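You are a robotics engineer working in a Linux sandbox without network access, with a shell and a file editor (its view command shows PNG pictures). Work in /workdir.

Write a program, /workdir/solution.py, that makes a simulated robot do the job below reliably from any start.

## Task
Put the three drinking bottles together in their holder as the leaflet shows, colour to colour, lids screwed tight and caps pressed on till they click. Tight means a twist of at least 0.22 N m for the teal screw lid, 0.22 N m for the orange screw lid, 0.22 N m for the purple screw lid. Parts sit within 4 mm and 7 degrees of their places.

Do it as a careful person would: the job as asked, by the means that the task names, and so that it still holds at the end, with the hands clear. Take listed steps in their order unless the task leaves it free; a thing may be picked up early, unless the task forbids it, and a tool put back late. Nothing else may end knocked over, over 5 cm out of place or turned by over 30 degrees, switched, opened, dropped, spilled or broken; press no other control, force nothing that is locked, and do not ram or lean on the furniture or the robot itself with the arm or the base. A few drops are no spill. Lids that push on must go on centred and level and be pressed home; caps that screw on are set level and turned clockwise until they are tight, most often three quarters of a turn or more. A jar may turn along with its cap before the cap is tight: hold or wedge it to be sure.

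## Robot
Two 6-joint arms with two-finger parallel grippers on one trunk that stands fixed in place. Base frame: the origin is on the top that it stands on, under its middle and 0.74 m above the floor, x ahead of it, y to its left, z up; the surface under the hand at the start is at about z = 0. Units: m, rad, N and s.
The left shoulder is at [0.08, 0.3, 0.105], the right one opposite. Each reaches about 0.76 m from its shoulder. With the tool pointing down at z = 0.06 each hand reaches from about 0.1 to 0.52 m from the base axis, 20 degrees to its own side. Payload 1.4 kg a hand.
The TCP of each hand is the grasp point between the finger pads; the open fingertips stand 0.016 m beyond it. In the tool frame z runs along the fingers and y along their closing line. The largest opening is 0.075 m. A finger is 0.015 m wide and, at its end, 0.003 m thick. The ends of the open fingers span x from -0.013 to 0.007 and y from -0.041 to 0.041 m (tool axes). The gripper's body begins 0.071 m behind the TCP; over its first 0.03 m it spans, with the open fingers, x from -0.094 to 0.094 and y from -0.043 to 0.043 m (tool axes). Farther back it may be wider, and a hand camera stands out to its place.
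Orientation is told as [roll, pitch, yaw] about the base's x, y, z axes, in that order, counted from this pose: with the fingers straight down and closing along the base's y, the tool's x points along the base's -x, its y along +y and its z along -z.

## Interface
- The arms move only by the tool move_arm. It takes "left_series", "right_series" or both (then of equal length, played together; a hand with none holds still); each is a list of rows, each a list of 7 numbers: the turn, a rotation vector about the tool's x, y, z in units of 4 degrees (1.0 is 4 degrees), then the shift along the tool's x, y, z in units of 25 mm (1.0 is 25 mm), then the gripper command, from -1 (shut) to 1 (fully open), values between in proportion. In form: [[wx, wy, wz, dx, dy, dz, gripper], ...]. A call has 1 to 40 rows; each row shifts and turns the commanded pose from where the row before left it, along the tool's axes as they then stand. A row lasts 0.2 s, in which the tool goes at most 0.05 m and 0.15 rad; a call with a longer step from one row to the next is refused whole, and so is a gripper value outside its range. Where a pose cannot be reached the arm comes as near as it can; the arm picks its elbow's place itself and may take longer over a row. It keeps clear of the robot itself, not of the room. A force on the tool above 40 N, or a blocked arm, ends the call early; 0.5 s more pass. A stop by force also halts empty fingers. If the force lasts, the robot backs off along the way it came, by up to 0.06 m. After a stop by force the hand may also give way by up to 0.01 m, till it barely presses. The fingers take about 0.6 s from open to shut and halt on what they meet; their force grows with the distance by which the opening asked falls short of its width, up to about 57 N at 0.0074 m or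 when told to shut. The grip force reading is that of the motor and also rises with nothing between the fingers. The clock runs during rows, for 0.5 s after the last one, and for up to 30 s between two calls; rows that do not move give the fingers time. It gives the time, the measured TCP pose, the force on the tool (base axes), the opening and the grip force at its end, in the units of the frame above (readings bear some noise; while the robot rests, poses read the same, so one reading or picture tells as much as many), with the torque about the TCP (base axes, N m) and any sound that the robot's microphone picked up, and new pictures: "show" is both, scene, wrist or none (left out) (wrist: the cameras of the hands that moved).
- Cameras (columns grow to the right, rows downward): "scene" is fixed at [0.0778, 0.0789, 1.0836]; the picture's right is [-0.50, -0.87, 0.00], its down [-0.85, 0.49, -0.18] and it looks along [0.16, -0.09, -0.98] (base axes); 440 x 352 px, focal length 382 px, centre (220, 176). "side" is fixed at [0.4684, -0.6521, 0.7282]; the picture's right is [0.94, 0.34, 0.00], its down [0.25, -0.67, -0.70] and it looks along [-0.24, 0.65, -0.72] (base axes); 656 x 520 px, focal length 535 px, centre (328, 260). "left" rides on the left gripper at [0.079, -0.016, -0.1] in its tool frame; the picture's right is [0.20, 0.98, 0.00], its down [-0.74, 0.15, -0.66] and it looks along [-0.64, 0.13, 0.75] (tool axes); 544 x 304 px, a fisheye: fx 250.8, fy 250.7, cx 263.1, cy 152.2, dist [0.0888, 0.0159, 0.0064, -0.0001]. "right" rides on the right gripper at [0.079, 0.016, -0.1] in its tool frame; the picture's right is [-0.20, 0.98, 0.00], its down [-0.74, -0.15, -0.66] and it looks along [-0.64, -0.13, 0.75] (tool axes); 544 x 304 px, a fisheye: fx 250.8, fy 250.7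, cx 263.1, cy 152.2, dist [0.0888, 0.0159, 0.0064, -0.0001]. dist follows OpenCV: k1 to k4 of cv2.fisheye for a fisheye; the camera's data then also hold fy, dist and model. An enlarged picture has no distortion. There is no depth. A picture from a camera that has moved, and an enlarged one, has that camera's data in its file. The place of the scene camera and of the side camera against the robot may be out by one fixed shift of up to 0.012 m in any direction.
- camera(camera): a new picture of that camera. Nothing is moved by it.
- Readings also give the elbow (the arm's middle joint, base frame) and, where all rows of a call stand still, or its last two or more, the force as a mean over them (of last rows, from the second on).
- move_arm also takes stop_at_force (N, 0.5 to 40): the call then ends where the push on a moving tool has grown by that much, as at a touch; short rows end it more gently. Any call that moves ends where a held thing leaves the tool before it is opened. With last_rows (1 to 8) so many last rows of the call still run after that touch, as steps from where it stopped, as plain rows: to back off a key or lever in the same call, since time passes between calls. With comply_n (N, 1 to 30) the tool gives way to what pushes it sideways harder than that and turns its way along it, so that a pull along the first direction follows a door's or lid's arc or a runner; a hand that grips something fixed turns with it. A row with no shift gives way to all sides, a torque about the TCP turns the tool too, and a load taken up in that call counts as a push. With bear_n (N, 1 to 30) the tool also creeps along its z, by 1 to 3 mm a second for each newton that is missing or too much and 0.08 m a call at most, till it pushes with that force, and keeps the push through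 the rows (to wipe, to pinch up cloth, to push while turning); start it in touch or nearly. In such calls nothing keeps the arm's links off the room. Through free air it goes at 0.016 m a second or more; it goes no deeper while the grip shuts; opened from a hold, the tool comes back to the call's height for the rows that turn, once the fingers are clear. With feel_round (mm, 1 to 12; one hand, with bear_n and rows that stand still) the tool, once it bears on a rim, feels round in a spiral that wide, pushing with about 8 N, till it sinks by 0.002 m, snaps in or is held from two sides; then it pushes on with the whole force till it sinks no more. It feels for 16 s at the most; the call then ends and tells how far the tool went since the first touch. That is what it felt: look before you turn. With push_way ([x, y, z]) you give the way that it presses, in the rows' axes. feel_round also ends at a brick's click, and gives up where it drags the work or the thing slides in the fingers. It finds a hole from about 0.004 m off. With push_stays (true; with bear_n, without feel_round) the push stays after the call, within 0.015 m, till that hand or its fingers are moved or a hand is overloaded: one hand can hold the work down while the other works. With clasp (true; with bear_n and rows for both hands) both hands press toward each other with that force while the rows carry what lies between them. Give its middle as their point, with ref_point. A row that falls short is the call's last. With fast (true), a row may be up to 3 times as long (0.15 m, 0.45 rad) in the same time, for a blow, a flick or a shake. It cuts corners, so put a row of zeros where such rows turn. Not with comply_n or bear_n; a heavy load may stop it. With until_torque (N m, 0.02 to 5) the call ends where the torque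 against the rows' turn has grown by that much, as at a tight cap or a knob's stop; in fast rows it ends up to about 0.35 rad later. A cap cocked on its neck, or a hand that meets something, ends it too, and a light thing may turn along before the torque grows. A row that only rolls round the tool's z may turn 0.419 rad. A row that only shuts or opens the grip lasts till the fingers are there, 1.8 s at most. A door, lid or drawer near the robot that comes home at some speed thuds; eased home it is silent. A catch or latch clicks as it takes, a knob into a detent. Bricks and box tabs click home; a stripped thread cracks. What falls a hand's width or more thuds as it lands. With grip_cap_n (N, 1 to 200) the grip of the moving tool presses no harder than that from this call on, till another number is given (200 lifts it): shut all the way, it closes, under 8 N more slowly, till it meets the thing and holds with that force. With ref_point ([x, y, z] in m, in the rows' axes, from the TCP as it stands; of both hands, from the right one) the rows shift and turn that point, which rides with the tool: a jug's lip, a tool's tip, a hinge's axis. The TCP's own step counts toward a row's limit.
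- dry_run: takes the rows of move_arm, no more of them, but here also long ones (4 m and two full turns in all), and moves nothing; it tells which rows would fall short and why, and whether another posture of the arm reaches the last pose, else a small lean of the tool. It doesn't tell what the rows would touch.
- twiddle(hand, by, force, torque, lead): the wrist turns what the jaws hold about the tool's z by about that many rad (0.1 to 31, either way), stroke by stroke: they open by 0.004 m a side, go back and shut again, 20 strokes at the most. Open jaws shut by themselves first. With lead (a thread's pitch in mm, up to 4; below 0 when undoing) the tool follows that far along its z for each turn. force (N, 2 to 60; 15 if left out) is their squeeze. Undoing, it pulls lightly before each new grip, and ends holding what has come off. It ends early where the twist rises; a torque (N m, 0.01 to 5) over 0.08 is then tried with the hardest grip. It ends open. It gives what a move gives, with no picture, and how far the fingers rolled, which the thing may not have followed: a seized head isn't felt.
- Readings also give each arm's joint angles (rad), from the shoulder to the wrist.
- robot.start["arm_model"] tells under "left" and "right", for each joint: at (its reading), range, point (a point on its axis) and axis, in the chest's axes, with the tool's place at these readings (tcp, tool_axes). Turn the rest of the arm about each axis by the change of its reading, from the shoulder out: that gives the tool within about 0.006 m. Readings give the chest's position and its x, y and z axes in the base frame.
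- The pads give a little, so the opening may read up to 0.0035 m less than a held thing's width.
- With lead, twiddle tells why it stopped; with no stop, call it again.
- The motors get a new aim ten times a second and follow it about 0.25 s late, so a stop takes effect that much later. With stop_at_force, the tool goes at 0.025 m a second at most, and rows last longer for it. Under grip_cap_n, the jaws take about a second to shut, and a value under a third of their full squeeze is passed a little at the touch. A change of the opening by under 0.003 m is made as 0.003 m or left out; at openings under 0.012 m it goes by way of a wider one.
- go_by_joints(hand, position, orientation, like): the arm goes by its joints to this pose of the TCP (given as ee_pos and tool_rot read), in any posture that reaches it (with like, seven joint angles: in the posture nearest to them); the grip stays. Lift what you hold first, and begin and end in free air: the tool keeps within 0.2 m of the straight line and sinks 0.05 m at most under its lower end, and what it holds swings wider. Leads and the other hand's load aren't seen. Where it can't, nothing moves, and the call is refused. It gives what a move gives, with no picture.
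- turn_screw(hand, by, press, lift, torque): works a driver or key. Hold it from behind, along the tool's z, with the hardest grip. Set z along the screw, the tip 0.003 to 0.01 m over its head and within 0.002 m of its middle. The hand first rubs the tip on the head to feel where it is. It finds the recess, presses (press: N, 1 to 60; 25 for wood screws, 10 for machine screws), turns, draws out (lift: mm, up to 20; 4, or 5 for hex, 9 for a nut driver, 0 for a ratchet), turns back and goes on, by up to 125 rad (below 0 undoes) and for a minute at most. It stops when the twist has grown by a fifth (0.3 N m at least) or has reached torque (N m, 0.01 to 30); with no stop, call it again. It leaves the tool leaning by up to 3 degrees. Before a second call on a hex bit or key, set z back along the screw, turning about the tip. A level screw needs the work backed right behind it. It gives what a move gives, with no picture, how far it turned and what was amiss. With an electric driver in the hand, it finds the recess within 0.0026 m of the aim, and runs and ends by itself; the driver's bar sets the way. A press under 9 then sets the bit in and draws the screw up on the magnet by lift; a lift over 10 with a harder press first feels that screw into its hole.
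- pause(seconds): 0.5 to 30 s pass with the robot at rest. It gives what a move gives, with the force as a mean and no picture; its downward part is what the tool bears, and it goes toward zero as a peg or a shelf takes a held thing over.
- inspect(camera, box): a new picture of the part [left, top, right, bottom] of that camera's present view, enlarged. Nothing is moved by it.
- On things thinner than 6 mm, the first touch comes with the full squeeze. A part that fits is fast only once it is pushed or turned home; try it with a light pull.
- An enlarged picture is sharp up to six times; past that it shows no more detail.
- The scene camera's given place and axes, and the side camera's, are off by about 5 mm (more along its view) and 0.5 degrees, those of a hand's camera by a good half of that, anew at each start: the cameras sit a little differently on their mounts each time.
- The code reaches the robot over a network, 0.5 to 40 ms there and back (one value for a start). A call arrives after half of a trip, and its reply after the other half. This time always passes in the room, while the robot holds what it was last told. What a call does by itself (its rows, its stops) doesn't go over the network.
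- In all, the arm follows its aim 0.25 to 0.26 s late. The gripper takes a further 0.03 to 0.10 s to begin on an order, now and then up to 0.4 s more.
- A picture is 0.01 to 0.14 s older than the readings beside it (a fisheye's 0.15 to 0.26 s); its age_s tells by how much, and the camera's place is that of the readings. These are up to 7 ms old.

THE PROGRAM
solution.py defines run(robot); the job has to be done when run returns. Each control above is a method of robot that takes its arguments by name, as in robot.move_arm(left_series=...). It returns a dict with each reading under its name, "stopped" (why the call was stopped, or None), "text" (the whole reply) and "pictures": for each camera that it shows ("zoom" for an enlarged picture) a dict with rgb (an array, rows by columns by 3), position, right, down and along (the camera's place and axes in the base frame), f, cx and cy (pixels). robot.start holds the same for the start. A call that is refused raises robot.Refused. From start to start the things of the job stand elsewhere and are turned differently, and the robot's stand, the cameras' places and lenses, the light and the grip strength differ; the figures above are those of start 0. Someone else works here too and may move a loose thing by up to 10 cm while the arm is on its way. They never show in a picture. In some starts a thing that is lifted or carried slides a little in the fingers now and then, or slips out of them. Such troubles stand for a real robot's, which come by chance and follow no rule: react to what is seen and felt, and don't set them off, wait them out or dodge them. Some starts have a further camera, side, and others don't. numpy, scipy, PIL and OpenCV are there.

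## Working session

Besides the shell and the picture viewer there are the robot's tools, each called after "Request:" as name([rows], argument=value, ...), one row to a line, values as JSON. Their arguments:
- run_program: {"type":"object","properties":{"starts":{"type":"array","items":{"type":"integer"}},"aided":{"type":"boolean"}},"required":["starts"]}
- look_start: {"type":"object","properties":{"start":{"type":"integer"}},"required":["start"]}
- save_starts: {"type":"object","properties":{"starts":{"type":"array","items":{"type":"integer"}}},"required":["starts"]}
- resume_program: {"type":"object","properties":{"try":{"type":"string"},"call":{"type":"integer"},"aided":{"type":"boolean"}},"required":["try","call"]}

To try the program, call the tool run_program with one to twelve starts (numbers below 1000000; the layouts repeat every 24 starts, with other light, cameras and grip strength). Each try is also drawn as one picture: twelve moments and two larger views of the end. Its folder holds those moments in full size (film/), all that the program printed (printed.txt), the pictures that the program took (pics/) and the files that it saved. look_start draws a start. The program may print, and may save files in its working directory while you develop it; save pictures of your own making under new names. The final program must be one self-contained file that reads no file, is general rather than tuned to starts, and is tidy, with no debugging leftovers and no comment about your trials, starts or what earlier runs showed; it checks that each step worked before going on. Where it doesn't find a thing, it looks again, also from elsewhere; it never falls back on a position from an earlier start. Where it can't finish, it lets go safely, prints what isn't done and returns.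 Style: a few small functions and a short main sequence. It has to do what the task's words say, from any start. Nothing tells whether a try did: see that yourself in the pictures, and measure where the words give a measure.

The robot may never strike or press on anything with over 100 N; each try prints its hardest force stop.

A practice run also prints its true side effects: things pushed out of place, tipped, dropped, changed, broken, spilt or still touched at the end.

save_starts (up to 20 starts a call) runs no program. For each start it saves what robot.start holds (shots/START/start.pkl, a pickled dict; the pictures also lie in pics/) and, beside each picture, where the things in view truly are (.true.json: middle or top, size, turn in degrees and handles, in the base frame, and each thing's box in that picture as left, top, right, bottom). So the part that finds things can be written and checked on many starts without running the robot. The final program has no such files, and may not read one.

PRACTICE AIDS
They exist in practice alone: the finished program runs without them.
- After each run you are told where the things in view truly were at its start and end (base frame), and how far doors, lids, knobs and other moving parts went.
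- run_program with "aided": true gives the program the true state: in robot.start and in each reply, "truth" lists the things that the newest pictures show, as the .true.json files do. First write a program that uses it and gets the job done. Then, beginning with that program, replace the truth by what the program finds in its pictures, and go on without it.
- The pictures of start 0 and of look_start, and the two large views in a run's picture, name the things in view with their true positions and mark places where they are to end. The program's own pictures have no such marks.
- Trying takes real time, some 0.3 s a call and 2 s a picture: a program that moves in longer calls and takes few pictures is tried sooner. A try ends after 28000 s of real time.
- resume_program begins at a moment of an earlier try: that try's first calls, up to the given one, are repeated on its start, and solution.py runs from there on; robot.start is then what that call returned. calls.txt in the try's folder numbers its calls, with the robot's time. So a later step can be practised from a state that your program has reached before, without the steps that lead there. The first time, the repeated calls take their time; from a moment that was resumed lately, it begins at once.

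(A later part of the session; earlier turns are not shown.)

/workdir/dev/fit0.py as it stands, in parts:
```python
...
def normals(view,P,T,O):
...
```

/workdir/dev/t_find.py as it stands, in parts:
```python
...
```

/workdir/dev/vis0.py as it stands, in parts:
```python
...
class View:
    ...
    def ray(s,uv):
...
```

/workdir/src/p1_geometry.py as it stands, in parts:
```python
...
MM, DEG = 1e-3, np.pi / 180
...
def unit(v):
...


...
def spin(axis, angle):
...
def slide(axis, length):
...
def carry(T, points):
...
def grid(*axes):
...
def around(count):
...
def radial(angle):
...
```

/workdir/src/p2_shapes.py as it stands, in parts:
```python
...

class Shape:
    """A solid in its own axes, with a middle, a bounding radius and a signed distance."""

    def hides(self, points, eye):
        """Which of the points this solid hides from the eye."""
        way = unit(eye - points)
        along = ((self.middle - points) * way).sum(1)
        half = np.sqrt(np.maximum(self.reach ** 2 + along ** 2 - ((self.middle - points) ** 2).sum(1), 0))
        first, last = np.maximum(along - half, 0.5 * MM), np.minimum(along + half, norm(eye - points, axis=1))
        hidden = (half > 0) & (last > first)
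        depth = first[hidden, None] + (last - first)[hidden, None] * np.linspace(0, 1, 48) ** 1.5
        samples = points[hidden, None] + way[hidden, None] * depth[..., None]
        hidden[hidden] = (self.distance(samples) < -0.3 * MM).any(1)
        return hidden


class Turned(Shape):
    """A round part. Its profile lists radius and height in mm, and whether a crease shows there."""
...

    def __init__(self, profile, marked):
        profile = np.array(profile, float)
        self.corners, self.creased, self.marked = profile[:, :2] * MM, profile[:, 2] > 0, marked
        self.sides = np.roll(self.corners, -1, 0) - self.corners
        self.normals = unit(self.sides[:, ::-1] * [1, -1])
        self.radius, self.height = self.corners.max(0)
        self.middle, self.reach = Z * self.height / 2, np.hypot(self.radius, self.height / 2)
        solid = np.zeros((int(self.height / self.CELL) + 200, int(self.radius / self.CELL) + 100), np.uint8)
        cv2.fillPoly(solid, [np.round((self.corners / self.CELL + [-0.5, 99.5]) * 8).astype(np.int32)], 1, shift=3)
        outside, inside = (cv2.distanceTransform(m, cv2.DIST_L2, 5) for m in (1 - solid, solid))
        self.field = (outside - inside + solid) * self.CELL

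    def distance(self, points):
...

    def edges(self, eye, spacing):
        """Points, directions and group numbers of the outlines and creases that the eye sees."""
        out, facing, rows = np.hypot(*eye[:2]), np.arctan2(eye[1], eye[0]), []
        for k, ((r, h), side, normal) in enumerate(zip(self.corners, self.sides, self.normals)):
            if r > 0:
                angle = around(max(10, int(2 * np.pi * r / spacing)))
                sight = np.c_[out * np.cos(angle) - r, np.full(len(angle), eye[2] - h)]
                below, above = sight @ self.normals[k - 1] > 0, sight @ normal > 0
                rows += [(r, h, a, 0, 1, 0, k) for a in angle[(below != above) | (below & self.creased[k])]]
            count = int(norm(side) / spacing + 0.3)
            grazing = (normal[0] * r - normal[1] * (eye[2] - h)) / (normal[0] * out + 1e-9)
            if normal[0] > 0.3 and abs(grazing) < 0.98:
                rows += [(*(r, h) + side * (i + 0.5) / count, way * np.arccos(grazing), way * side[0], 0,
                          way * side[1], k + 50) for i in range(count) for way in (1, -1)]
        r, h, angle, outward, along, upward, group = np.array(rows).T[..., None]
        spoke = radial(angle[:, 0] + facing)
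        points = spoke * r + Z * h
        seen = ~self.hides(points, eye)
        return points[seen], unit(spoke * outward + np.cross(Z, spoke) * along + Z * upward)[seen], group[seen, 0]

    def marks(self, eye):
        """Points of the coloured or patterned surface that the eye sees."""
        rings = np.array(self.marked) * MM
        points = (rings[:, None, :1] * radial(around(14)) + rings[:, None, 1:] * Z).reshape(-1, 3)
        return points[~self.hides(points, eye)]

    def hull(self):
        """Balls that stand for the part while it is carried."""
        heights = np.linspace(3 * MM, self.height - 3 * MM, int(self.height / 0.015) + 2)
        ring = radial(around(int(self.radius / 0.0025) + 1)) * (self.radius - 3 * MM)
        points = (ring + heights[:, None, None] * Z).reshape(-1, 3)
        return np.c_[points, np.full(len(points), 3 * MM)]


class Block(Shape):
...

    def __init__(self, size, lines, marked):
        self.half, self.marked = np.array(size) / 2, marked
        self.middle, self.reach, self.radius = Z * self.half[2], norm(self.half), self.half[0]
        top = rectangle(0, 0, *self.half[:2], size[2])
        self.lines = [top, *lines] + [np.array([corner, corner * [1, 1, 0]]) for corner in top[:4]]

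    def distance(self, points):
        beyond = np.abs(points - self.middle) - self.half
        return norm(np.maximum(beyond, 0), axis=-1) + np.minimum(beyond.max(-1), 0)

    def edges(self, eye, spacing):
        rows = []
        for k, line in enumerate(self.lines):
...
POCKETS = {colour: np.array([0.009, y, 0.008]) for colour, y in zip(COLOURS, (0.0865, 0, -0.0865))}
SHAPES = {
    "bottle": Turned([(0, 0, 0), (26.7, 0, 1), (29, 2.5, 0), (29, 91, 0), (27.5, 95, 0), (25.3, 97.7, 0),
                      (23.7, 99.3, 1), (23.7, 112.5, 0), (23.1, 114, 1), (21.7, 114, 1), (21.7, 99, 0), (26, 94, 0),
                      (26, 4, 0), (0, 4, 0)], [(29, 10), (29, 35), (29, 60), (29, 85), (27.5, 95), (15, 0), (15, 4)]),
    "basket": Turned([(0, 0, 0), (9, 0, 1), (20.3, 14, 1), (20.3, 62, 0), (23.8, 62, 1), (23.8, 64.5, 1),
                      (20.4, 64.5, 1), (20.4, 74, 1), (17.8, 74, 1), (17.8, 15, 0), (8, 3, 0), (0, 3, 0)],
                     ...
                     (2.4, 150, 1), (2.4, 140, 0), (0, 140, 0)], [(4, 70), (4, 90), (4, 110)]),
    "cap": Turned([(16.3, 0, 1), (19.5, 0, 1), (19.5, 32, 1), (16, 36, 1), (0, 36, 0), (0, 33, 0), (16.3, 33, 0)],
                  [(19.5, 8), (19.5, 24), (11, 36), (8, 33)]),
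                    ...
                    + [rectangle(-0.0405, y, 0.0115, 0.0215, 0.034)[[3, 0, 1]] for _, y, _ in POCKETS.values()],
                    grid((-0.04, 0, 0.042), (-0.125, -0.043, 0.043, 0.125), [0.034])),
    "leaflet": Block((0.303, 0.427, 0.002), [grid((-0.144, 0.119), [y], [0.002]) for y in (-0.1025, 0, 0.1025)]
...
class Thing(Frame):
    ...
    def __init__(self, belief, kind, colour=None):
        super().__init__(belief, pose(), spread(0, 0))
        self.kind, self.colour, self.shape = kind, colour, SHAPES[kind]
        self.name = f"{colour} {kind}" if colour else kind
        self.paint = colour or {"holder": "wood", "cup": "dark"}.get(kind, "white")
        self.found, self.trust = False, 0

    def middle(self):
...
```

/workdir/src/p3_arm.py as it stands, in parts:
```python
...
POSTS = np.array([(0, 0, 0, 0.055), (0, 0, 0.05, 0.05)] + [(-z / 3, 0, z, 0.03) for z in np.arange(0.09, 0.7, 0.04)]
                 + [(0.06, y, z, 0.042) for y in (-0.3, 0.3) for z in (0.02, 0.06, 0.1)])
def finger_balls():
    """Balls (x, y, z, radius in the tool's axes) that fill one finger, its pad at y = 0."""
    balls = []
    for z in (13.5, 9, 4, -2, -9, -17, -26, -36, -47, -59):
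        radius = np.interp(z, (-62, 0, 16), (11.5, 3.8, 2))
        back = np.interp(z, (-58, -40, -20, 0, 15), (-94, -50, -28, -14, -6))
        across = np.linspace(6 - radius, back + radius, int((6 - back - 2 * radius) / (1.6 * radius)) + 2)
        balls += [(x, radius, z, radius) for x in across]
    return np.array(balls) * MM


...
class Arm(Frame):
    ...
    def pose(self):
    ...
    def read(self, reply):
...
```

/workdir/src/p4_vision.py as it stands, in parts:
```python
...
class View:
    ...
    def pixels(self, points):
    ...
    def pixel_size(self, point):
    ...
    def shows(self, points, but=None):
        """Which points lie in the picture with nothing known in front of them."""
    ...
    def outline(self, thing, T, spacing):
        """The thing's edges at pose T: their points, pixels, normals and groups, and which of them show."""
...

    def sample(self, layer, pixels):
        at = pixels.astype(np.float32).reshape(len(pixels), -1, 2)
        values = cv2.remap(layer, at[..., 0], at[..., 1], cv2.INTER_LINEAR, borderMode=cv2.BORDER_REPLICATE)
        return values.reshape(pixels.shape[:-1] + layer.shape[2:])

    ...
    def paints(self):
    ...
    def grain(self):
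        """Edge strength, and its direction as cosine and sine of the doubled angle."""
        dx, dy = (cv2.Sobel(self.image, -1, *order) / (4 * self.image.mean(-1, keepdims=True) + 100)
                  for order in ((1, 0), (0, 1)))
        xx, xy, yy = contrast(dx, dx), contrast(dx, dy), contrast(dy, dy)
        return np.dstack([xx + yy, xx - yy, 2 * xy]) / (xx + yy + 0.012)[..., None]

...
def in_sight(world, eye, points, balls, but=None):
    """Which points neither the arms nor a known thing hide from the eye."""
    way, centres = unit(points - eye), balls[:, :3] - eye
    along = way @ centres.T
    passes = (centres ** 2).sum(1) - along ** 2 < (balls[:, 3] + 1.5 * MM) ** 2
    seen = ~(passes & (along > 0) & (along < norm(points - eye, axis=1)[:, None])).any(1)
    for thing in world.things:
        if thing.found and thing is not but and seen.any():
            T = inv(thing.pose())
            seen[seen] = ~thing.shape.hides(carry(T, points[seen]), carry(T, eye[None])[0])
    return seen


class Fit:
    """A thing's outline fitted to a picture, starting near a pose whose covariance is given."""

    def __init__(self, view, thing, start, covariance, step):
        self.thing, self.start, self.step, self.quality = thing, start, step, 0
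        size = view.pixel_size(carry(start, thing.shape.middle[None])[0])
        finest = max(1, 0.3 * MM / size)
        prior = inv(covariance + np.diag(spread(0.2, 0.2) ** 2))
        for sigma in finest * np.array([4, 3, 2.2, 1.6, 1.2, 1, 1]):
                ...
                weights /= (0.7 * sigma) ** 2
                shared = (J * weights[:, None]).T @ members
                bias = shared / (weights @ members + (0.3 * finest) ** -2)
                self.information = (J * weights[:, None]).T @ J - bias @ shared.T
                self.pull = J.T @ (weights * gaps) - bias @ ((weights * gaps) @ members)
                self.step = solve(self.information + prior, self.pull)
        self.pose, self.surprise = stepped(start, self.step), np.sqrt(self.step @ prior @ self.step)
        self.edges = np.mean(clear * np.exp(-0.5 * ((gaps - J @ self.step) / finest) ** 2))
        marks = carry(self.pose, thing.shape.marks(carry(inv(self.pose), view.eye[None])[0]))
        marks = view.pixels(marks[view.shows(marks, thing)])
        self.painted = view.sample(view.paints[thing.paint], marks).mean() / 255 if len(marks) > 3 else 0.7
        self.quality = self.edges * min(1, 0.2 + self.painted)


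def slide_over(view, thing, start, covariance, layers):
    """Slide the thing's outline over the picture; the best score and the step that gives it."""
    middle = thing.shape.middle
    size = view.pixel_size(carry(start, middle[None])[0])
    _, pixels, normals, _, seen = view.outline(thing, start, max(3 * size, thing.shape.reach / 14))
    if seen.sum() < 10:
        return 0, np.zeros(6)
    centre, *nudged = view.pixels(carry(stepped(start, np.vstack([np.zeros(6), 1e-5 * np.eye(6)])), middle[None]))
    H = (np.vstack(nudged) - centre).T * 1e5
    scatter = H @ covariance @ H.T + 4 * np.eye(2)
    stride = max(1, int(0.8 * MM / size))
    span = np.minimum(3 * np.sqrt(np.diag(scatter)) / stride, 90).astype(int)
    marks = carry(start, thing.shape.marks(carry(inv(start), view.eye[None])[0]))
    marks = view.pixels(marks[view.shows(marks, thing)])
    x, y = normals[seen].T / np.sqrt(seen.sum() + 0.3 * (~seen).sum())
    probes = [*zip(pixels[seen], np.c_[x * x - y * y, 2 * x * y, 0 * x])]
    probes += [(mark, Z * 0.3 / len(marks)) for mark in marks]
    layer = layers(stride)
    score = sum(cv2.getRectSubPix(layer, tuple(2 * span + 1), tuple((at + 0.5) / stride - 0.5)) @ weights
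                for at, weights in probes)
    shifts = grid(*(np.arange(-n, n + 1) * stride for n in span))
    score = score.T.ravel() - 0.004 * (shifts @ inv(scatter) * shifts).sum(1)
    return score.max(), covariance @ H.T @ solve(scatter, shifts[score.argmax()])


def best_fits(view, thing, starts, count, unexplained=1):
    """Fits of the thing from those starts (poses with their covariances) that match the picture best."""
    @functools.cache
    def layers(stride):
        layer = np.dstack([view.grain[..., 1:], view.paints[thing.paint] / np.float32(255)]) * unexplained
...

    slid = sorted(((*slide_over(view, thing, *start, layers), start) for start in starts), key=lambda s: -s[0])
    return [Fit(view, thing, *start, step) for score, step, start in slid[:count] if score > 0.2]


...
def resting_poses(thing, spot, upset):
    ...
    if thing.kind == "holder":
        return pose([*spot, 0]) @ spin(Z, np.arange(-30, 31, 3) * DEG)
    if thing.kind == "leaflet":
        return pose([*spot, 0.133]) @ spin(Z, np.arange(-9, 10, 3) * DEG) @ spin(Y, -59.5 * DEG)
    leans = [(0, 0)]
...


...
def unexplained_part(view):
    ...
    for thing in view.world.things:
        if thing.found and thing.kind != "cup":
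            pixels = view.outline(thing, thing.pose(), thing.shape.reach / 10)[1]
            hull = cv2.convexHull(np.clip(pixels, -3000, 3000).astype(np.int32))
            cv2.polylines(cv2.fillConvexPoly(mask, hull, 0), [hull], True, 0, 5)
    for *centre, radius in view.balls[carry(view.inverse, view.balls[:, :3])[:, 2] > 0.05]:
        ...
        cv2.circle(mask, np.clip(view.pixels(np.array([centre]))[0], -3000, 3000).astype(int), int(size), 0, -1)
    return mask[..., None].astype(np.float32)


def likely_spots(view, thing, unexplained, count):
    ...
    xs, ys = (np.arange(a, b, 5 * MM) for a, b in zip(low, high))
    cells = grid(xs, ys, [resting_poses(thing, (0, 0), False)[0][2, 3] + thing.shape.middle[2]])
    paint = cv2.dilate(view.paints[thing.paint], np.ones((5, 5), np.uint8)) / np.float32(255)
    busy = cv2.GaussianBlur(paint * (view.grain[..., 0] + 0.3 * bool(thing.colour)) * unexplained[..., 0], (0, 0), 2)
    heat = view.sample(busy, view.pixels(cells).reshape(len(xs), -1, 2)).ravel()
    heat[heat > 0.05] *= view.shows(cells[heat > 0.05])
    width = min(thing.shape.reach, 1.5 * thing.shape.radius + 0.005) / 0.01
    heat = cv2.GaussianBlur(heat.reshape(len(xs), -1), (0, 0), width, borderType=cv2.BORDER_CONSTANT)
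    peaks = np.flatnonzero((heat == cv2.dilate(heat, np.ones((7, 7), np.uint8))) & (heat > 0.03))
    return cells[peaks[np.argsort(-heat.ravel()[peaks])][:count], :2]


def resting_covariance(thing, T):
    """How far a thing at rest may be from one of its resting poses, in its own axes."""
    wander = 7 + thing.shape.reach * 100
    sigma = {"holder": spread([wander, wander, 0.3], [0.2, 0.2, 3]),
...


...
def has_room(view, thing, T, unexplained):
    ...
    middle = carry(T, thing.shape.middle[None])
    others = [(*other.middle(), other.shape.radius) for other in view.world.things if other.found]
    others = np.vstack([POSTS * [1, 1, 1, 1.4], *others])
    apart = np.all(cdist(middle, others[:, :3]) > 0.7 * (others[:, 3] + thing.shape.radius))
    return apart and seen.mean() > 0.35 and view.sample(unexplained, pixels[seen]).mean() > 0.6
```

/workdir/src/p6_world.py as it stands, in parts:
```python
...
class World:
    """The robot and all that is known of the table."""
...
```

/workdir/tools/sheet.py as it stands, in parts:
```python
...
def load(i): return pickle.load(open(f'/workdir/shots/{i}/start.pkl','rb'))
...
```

View /workdir/view/a.png

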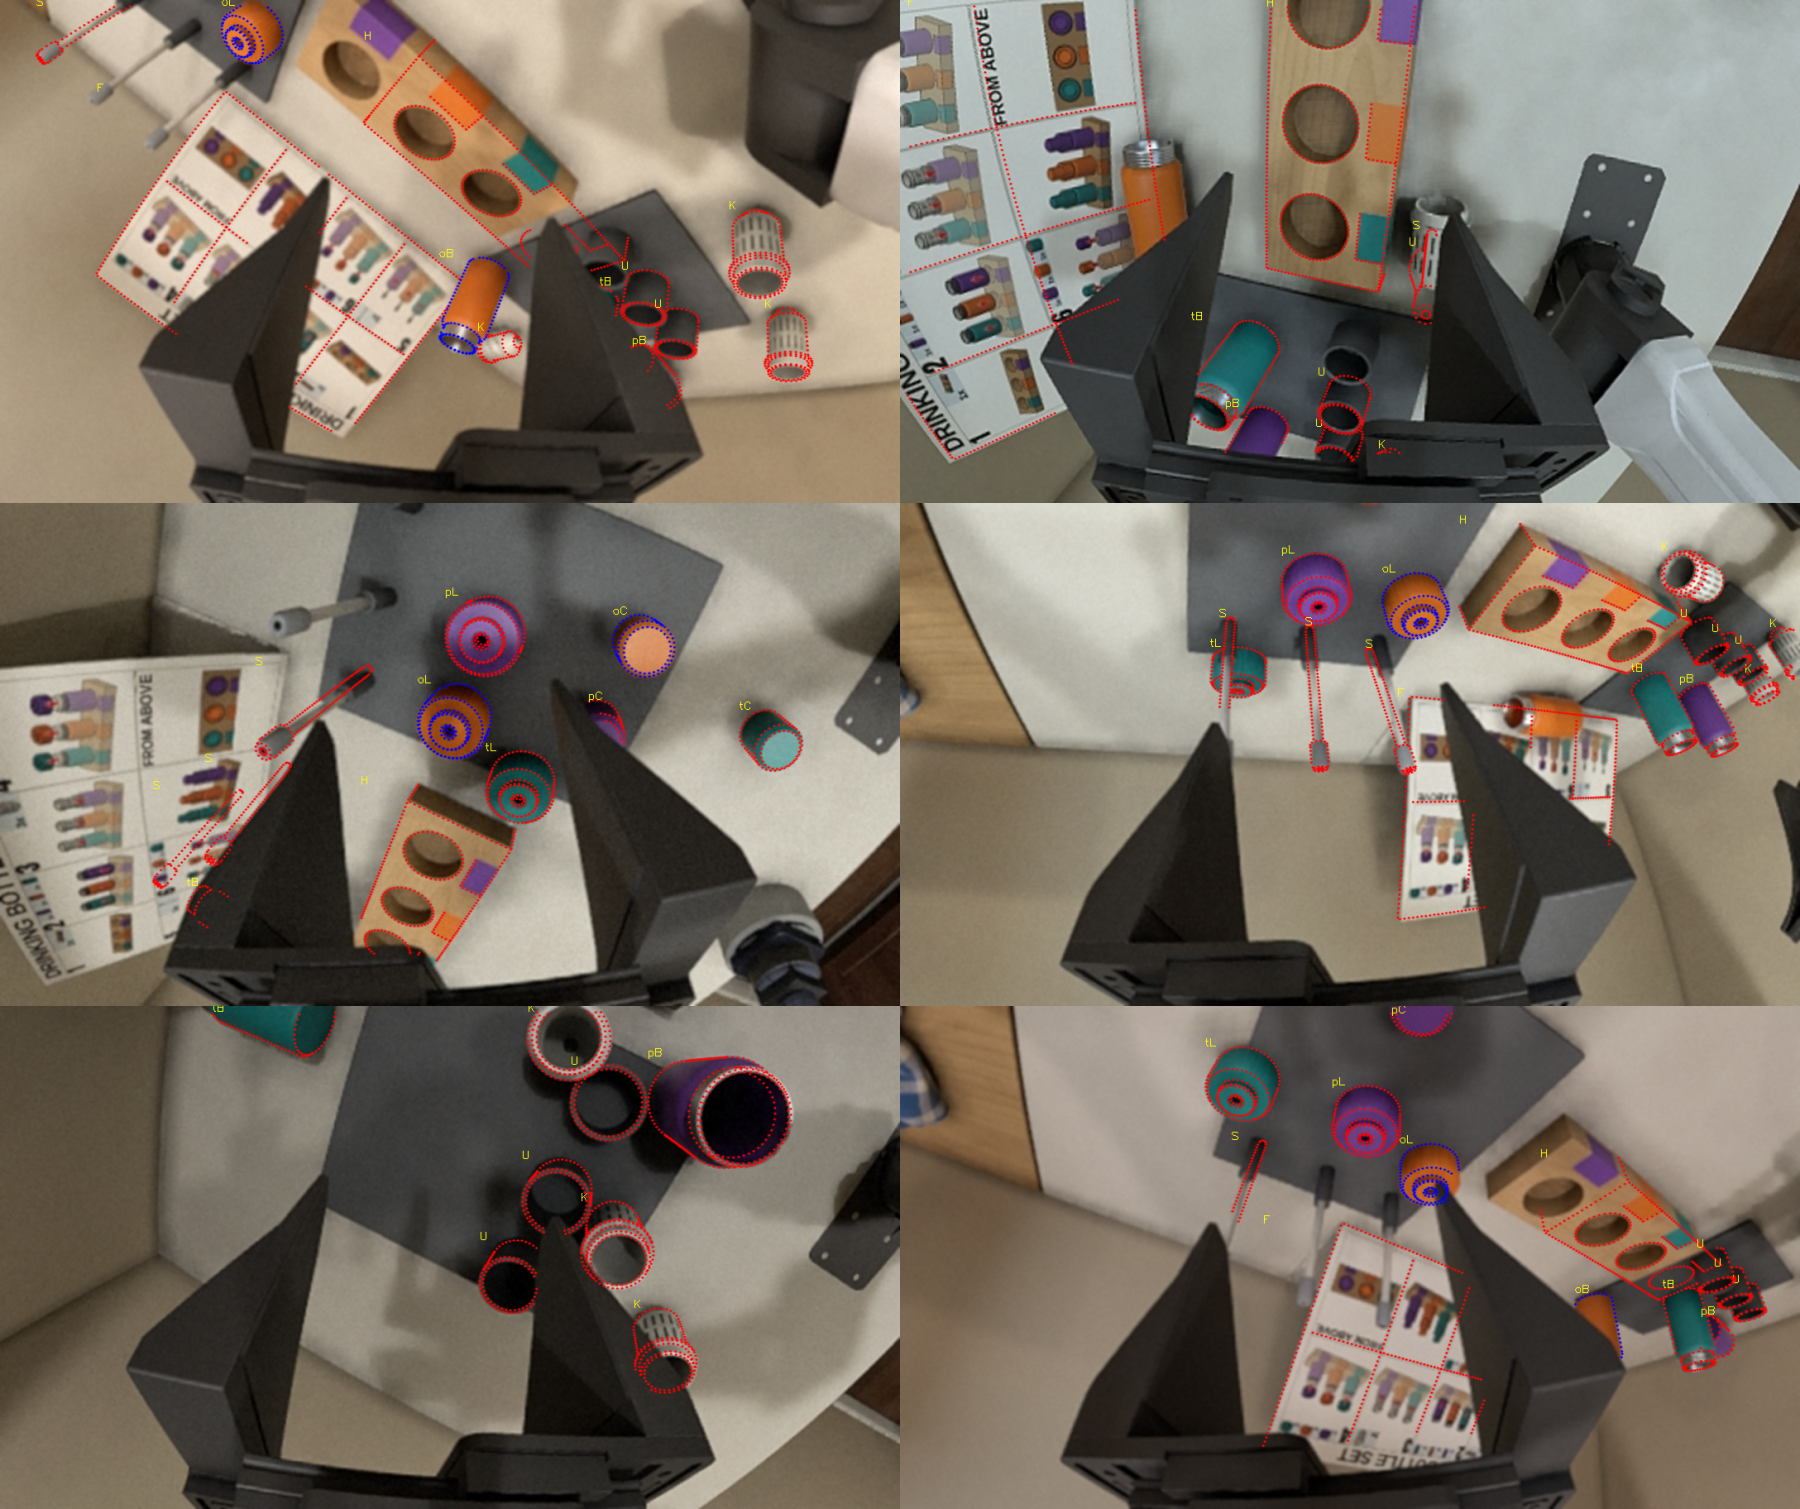

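```bash
cd /workdir; cat > dev/t_grip.py <<'E'
import sys,pickle,time,glob;sys.path[:0]=['/workdir/dev','/workdir/tools']
exec(''.join(open(f).read() for f in sorted(glob.glob('/workdir/src/p[1-6]*.py'))))
from vis0 import View as V0
out=[]
for st,side in((9,'left'),(13,'right')):
    class R: start=pickle.load(open(f'/workdir/shots/{st}/start.pkl','rb'))
    w=World(R);a=w.arms[side=='right'];p=R.start['pictures'][side];v=View(w,p,a.camera,pose())
    uv=grid(np.arange(304),np.arange(544))[:,::-1];P=v.eye+V0(p).ray(uv)*.2
    m=np.concatenate([in_sight(w,v.eye,P[k:k+20000],v.balls) for k in range(0,len(P),20000)]).reshape(304,544)
    im=cv2.resize((255*(p['rgb'][:,:,::-1]/255)**.6).astype(np.uint8),None,fx=1.6,fy=1.6);m=cv2.resize(m.astype(np.uint8),None,fx=1.6,fy=1.6)
    cv2.drawContours(im,cv2.findContours(m,cv2.RETR_LIST,cv2.CHAIN_APPROX_NONE)[0],-1,(0,0,255),1);out.append(im)
cv2.imwrite('/workdir/view/a.png',np.hstack(out))
E
python dev/t_grip.py; cat runs/007_start10/calls.txt | wc -l; python - <<'E'
import pickle,numpy as np
L=pickle.load(open('/workdir/runs/007_start10/log.pkl','rb'))
for i,(n,k,r,dt) in enumerate(L):
    if n=='inspect': print(i,[t['name'][-12:] for t in r.get('truth',[])][:4],r['pictures']['zoom']['f'],end='; ')
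E
```

```text
22
4 ['nking bottle', 'fruit basket', 'white straw', 'nking bottle'] 4702.0; 5 ['nking bottle', 'fruit basket', 'white straw', 'nking bottle'] 7283.5; 6 ['nking bottle', 'fruit basket', 'white straw', 'nking bottle'] 2307.2; 7 ['nking bottle', 'fruit basket', 'white straw', 'nking bottle'] 4082.0; 8 ['nking bottle', 'fruit basket', 'white straw', 'nking bottle'] 7143.4; 9 ['nking bottle', 'fruit basket', 'white straw', 'nking bottle'] 2147.2; 10 ['nking bottle', 'fruit basket', 'white straw', 'nking bottle'] 4173.7; 11 ['nking bottle', 'fruit basket', 'white straw', 'nking bottle'] 6516.8; 12 ['nking bottle', 'fruit basket', 'white straw', 'nking bottle'] 1986.4; 13 ['nking bottle', 'fruit basket', 'white straw', 'nking bottle'] 6295.9; 14 ['nking bottle', 'fruit basket', 'white straw', 'nking bottle'] 7429.2; 15 ['nking bottle', 'fruit basket', 'white straw', 'nking bottle'] 6191.0; 16 ['nking bottle', 'fruit basket', 'white straw', 'nking bottle'] 7580.8; 17 ['nking bottle', 'fruit basket', 'white straw', 'nking bottle'] 5714.8; 18 ['nking bottle', 'fruit basket', 'white straw', 'nking bottle'] 8254.6; 19 ['nking bottle', 'fruit basket', 'white straw', 'nking bottle'] 1547.7; 20 ['nking bottle', 'fruit basket', 'white straw', 'nking bottle'] 1719.7; 22 ['nking bottle', 'fruit basket', 'white straw', 'nking bottle'] 1791.7; 
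```

View /workdir/view/a.png

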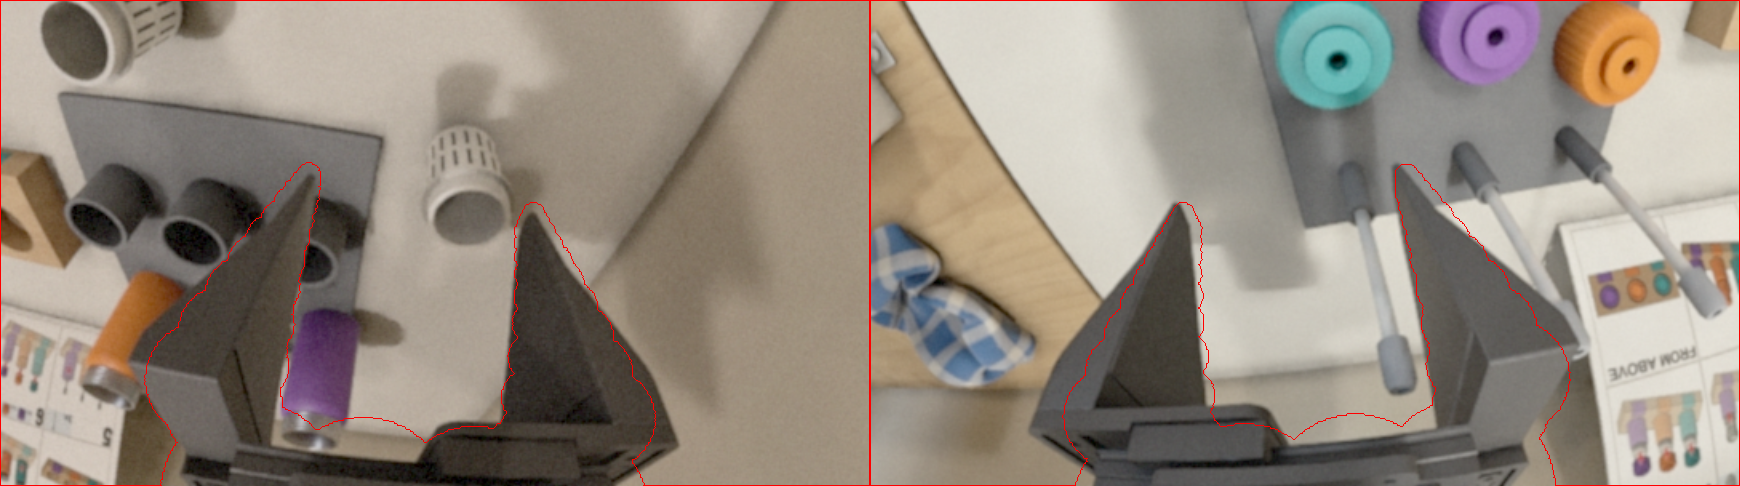

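```bash
cd /workdir/src && python - <<'E'
s=open('p3_arm.py').read()
s=s.replace("(-62, 0, 16), (11.5, 3.8, 2))","(-62, 0, 16), (13.5, 3.8, 2))")
open('p3_arm.py','w').write(s)
s=open('p2_shapes.py').read()
a=s.index('    def marks(self, eye):\n        """Points of');b=s.index('    def hull(self)')
s=s[:a]+s[b:]
s=s.replace('''
    def marks(self, eye):
        return self.marked
''','')
s=s.replace('''class Shape:
    """A solid in its own axes, with a middle, a bounding radius and a signed distance."""
''','''class Shape:
    """A solid in its own axes. Its marks are surface points by paint, where None is the part's own paint."""
''')
s=s.replace('''    def __init__(self, profile, marked):
        profile = np.array(profile, float)
        self.corners, self.creased, self.marked = profile[:, :2] * MM, profile[:, 2] > 0, marked
''','''    def __init__(self, profile, rings, **other_rings):
        profile = np.array(profile, float)
        self.corners, self.creased = profile[:, :2] * MM, profile[:, 2] > 0
        self.marks = {paint: np.vstack([r * radial(around(12)) + h * Z for r, h in group]) * MM
                      for paint, group in {None: rings, **other_rings}.items()}
''')
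s=s.replace('''    def __init__(self, size, lines, marked):
        self.half, self.marked = np.array(size) / 2, marked
''','''    def __init__(self, size, lines, marks, **other_marks):
        self.half, self.marks = np.array(size) / 2, {None: marks, **other_marks}
''')
s=s.replace('''(-0.125, -0.043, 0.043, 0.125), [0.034])),''','''(-0.125, -0.043, 0.043, 0.125), [0.034]),
                    **{colour: grid((-0.046, -0.035), (y - 0.013, y, y + 0.013), [0.034])
                       for colour, (_, y, _) in POCKETS.items()}),''')
s=s.replace('''    "cap": Turned(''','''    "sleeved straw": Turned([(0, 0, 0), (7, 0, 1), (7, 46, 1), (4, 46, 1), (4, 128, 0), (7, 128, 1), (7, 145.5, 0),
                             (5.5, 150, 1), (2.4, 150, 1), (2.4, 140, 0), (0, 140, 0)],
                            [(4, 70), (4, 90), (4, 110)], dark=[(7, 15), (7, 35)]),
    "sleeve": Turned([(0, 0, 0), (7, 0, 1), (7, 46, 1), (4.7, 46, 1), (4.7, 1, 0), (0, 1, 0)], [(7, 15), (7, 35)]),
    "cap": Turned(''')
s=s.replace('self.kind, self.colour, self.shape = kind, colour, SHAPES[kind]','self.kind, self.colour, self.shape = kind, colour, SHAPES["sleeved straw" if kind == "straw" else kind]')
s=s.replace('{"holder": "wood", "cup": "dark"}','{"holder": "wood", "cup": "dark", "sleeve": "dark"}')
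open('p2_shapes.py','w').write(s)

s=open('p4_vision.py').read()
s=s.replace('''    def sample(self, layer, pixels):''','''    def marks(self, thing, T):
        """For each of the thing's paints, the pixels at which it should show."""
        eye = carry(inv(T), self.eye[None])[0]
        for paint, marks in thing.shape.marks.items():
            marks = carry(T, marks[~thing.shape.hides(marks, eye)])
            marks = marks[self.shows(marks, thing)]
            if len(marks) > 3:
                yield paint or thing.paint, self.pixels(marks)

    def sample(self, layer, pixels):''')
a=s.index('    way, centres = unit(points - eye)');b=s.index('class Fit:')
s=s[:a]+'''    things = [thing for thing in world.things if thing.found and thing is not but]
    bounds = np.vstack([*((*thing.middle(), thing.shape.reach) for thing in things), balls + [0, 0, 0, 1.5 * MM]])
    along = unit(points - eye) @ (bounds[:, :3] - eye).T
    passes = ((bounds[:, :3] - eye) ** 2).sum(1) - along ** 2 < bounds[:, 3] ** 2
    seen = ~(passes & (along > 0) & (along < norm(points - eye, axis=1)[:, None]))[:, len(things):].any(1)
    for thing, near in zip(things, passes.T):
        near = near & seen
        if near.any():
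            T = inv(thing.pose())
            seen[near] = ~thing.shape.hides(carry(T, points[near]), carry(T, eye[None])[0])
    return seen


'''+s[b:]
a=s.index('        marks = carry(self.pose, thing.shape.marks');b=s.index('        self.quality = self.edges')
s=s[:a]+'''        self.painted = min((view.sample(view.paints[paint], marks).mean() / 255
                            for paint, marks in view.marks(thing, self.pose)), default=0.6)
'''+s[b:]
s=s.replace("min(1, 0.2 + self.painted)","min(1, 0.3 + self.painted)")
a=s.index('    marks = carry(start, thing.shape.marks');b=s.index('    shifts = grid(')
s=s[:a]+'''    x, y = normals[seen].T / np.sqrt(seen.sum() + 0.3 * (~seen).sum())
    probes = [("cosine", pixels[seen], x * x - y * y), ("sine", pixels[seen], 2 * x * y)]
    probes += [(paint, marks, np.full(len(marks), 0.3 / len(marks) / len(thing.shape.marks)))
               for paint, marks in view.marks(thing, start)]
    score, window = np.zeros(2 * span[::-1] + 1, np.float32), (2 * span + 1).tolist()
    for name, places, weights in probes:
        layer = layers(name, stride)
        for place, weight in zip(((places + 0.5) / stride - 0.5).tolist(), weights.tolist()):
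            cv2.scaleAdd(cv2.getRectSubPix(layer, window, place), weight, score, score)
'''+s[b:]
a=s.index('    def layers(stride):');b=s.index('    slid = sorted(')
s=s[:a]+'''    def layers(name, stride):
        grain = {"cosine": view.grain[1], "sine": view.grain[2]}
        layer = grain[name] * stride ** 0.5 if name in grain else view.paints[name] / np.float32(255)
        layer = cv2.resize(layer * unexplained, None, fx=1 / stride, fy=1 / stride, interpolation=cv2.INTER_AREA)
        return cv2.GaussianBlur(layer, (0, 0), 1.2)

'''+s[b:]
s=s.replace("return np.dstack([xx + yy, xx - yy, 2 * xy]) / (xx + yy + 0.012)[..., None]","return np.array([xx + yy, xx - yy, 2 * xy]) / (xx + yy + 0.012)")
s=s.replace('if thing.found and thing.kind != "cup":\n            pixels = view.outline(thing, thing.pose(), thing.shape.reach / 10)[1]','if thing.found and thing.paint != "dark" and isinstance(thing.shape, Turned):\n            pixels = view.pixels(carry(thing.pose(), thing.shape.hull()[:, :3]))')
s=s.replace("[hull], True, 0, 5)","[hull], True, 0, 3 + int(8 * MM / view.pixel_size(thing.middle())))")
s=s.replace("return mask[..., None].astype(np.float32)","return mask.astype(np.float32)")
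a=s.index('    cells = grid(xs, ys');b=s.index('    width = min(')
s=s[:a]+'''    paint = cv2.dilate(view.paints[thing.paint], np.ones((5, 5), np.uint8)) / np.float32(255)
    busy = cv2.GaussianBlur(paint * (view.grain[0] + 0.3 * bool(thing.colour)) * unexplained, (0, 0), 2)
    heights = {"straw": (0.06, 0.08, 0.1, 0.12, 0.14), "bottle": (0.03, 0.06), "basket": (0.03, 0.06),
               "leaflet": (0.133,)}.get(thing.kind, (0.03,))
    cells = grid(xs, ys, heights)
    heat = view.sample(busy, view.pixels(cells).reshape(len(xs), -1, 2)).ravel()
    heat[heat > 0.05] *= view.shows(cells[heat > 0.05])
    heat, cells = heat.reshape(-1, len(heights)).mean(1), grid(xs, ys)
'''+s[b:]
s=s.replace("width = min(thing.shape.reach, 1.5 * thing.shape.radius + 0.005) / 0.01","width = min(thing.shape.reach, 1.5 * thing.shape.radius) / 0.01")
s=s.replace("[:count], :2]","[:count]]")
s=s.replace('''        return pose([*spot, 0]) @ spin(Z, np.arange(-30, 31, 3) * DEG)''','''        turn, aside = grid(np.arange(-28, 29, 4) * DEG, (-0.07, 0, 0.07)).T
        return pose([*spot, 0]) @ spin(Z, turn) @ slide(Y, aside)''')
s=s.replace('''        return pose([*spot, 0.133]) @ spin(Z, np.arange(-9, 10, 3) * DEG) @ spin(Y, -59.5 * DEG)''','''        offsets = grid((-0.06, 0, 0.06), np.arange(-0.14, 0.15, 0.07), [0.133])
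        return pose([*spot, 0] + offsets) @ spin(Y, -59.5 * DEG)''')
s=s.replace("wander = 7 + thing.shape.reach * 100","wander = min(7 + thing.shape.reach * 100, 20)")
a=s.index('    others = [(*other.middle()');b=s.index('    return apart and')
s=s[:a]+'''    apart = np.all(cdist(middle, POSTS[:, :3]) > POSTS[:, 3] + 0.7 * thing.shape.radius) and all(
        other.shape.bulk(carry(inv(other.pose()), middle)) > 0.4 * thing.shape.radius
        for other in view.world.things if other.found and {other.kind, thing.kind} != {"basket", "cup"})
'''+s[b:]
s=s.replace("pixels[seen]).mean() > 0.6","pixels[seen]).mean() > 0.5")
open('p4_vision.py','w').write(s)
s=open('p2_shapes.py').read()
s=s.replace('''    def edges(self, eye, spacing):
        """Points, directions''','''    def bulk(self, points):
        """Roughly the distance from the part, were it solid."""
        return np.maximum(norm(points[:, :2], axis=1) - self.radius, np.abs(points[:, 2] - self.height / 2) - self.height / 2)

    def edges(self, eye, spacing):
        """Points, directions''')
s=s.replace('''np.minimum(beyond.max(-1), 0)
''','''np.minimum(beyond.max(-1), 0)

    bulk = distance
''')
open('p2_shapes.py','w').write(s)
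E
cd ..; export OMP_NUM_THREADS=1 OPENBLAS_NUM_THREADS=1; (python dev/t_find.py 008_start10 009_start7 > /tmp/o1 & python dev/t_find.py 009_start16 009_start{19,23}; wait; cat /tmp/o1)
```

```text
009_start16 0 scene 10.4s  H:87 F:65 tB:70/11 oB:77/10 pB:84/12 K:65/12 K:63/11 K:62/11 tL:74/8 oL:70/8 pL:71/8 S:72/9 S:70/8 S:68/8 tC:74/9 oC:76/9 pC:79/7 U:69 U:67 U:63
009_start16 1 left 0.4s  H:87 F:53 oB:80/8 K:41/8 K:37/9 oL:70/5 U:56 U:69 U:60
009_start16 2 left 2.1s  H:79 F:50 tB:82/7 oB:85/7 pB:77/8 K:57/414 K:43/8 U:56 U:65 U:41
009_start16 3 left 0.2s  tB:69/6 pB:71/6 K:/415 K:68/7 U:54 U:61
009_start16 4 right 0.4s  H:45 tB:74/5 oB:33/5 K:/415 K:22/6 K:32/6 oL:22/3 U:57 U:61 U:44
009_start16 5 right 1.7s  H:79 F:45 tB:82/5 oB:34/5 K:0/413 K:50/6 oL:65/10 pL:66/11 S:55/5 S:-- S:57/9 pC:22/5 U:54 U:60
009_start16 6 right 1.0s  H:80 F:34 K:/414 tL:63/6 oL:64/5 pL:64/5 S:48/6 S:62/6 S:58/7 pC:65/5
009_start16 7 left 0.3s  H:87 F:47 K:/413 tL:63/6 pL:72/5 tC:75/4 oC:74/6 pC:77/5
009_start19 0 scene 10.0s  H:91 F:59 tB:77/6 oB:65/5 pB:80/7 K:63/8 K:62/7 K:52/4 tL:77/4 oL:74/4 pL:76/5 S:79/5 S:77/5 S:-- tC:86/5 oC:81/6 pC:85/5 U:78 U:73 U:69
009_start23 0 scene 10.9s  H:81 F:63 tB:76/18 oB:73/16 pB:68/16 K:67/14 K:67/14 K:62/17 tL:-- oL:70/16 pL:56/16 S:71/18 S:67/17 S:-- tC:80/15 oC:-- pC:84/16 U:61 U:-- U:--
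008_start10 0 scene 10.4s  H:86/12 F:-- tB:-- oB:88/11 pB:60/14 K:68/11 K:66/12 K:66/11 tL:65/16 oL:73/15 pL:71/17 S:72/14 S:71/15 S:-- tC:76/14 oC:78/17 pC:84/16 U:69 U:70 U:72
008_start10 1 left 1.8s  H:89/8 F:62 tB:66/12 oB:74/7 pB:46/8 K:52/7 K:62/7 S:--
008_start10 2 left 0.7s  tB:88/7 pB:73/7 K:59/6 K:40/6 K:72/6 S:59/445 U:66 U:60 U:67
008_start10 3 left 0.8s  H:90/6 tB:86/6 oB:91/5 pB:75/6 K:28/5 K:44/5 K:67/5 S:-- U:41 U:61
008_start10 4 right 0.5s  pB:71/5 K:60/5 K:53/4 K:61/5 S:-- U:62 U:69 U:70
008_start10 5 right 1.0s  H:89/6 tB:0/6 oB:80/5 pB:74/5 K:53/5 K:55/5 K:63/5 tL:68/8 oL:65/8 pL:69/9 S:55/215 tC:76/8 oC:78/9 pC:77/10 U:56 U:71 U:63
008_start10 6 right 1.2s  H:89/5 F:49 tL:60/6 oL:65/6 pL:66/6 S:64/5 S:68/6 tC:86/7 oC:52/6 pC:84/6
008_start10 7 left 0.4s  H:74/5 pB:80/4 K:65/4 tL:70/6 oL:68/5 pL:69/6 tC:76/7 oC:77/6 pC:75/6 U:0 U:72
009_start7 0 scene 12.4s  H:82/20 F:63 tB:68/17 oB:81/18 pB:74/17 K:68/20 K:68/22 K:-- tL:65/22 oL:71/22 pL:71/25 S:75/22 S:71/21 S:70/24 tC:77/25 oC:75/25 pC:84/24 U:72 U:69 U:57
009_start7 1 left 2.5s  H:83/15 F:58 tB:88/12 oB:79/14 pB:84/13 K:/17 K:72/146 tL:/18 oL:/18 pL:/20 S:/18 S:/17 S:/20 tC:/20 oC:/20 pC:/19 U:60 U:65 U:68
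009_start7 2 left 2.0s  F:43 tB:85/10 oB:93/11 pB:89/10 K:60/13 K:31/15 K:51/379 tL:/17 oL:/17 pL:/19 S:/17 S:/16 S:/19 tC:/20 oC:/19 pC:/18 U:65 U:69 U:63
009_start7 3 left 0.3s  F:64 tB:76/8 pB:84/8 K:64/11 K:61/10 K:/379 pL:/17 S:/17 tC:/17 oC:/17 pC:/16 U:69 U:62
009_start7 4 right 0.3s  H:79/11 tB:86/8 oB:70/9 K:34/10 K:/380 pL:/17 S:/17 tC:/17 oC:/17 pC:80/15 U:0 U:63
009_start7 5 right 0.4s  H:82/11 F:49 tB:74/8 oB:87/10 K:/380 tL:73/14 oL:66/12 pL:66/14 S:66/11 S:60/11 S:/16 tC:/16 oC:/16 U:61 U:71
009_start7 6 right 0.3s  H:84/9 K:/380 tL:67/12 oL:68/10 pL:65/11 S:61/10 S:61/9 S:63/11
009_start7 7 left 0.3s  H:83/7 oB:76/6 K:/379 tL:65/10 oL:75/8 pL:78/9 tC:80/11 oC:83/10 pC:83/9
```

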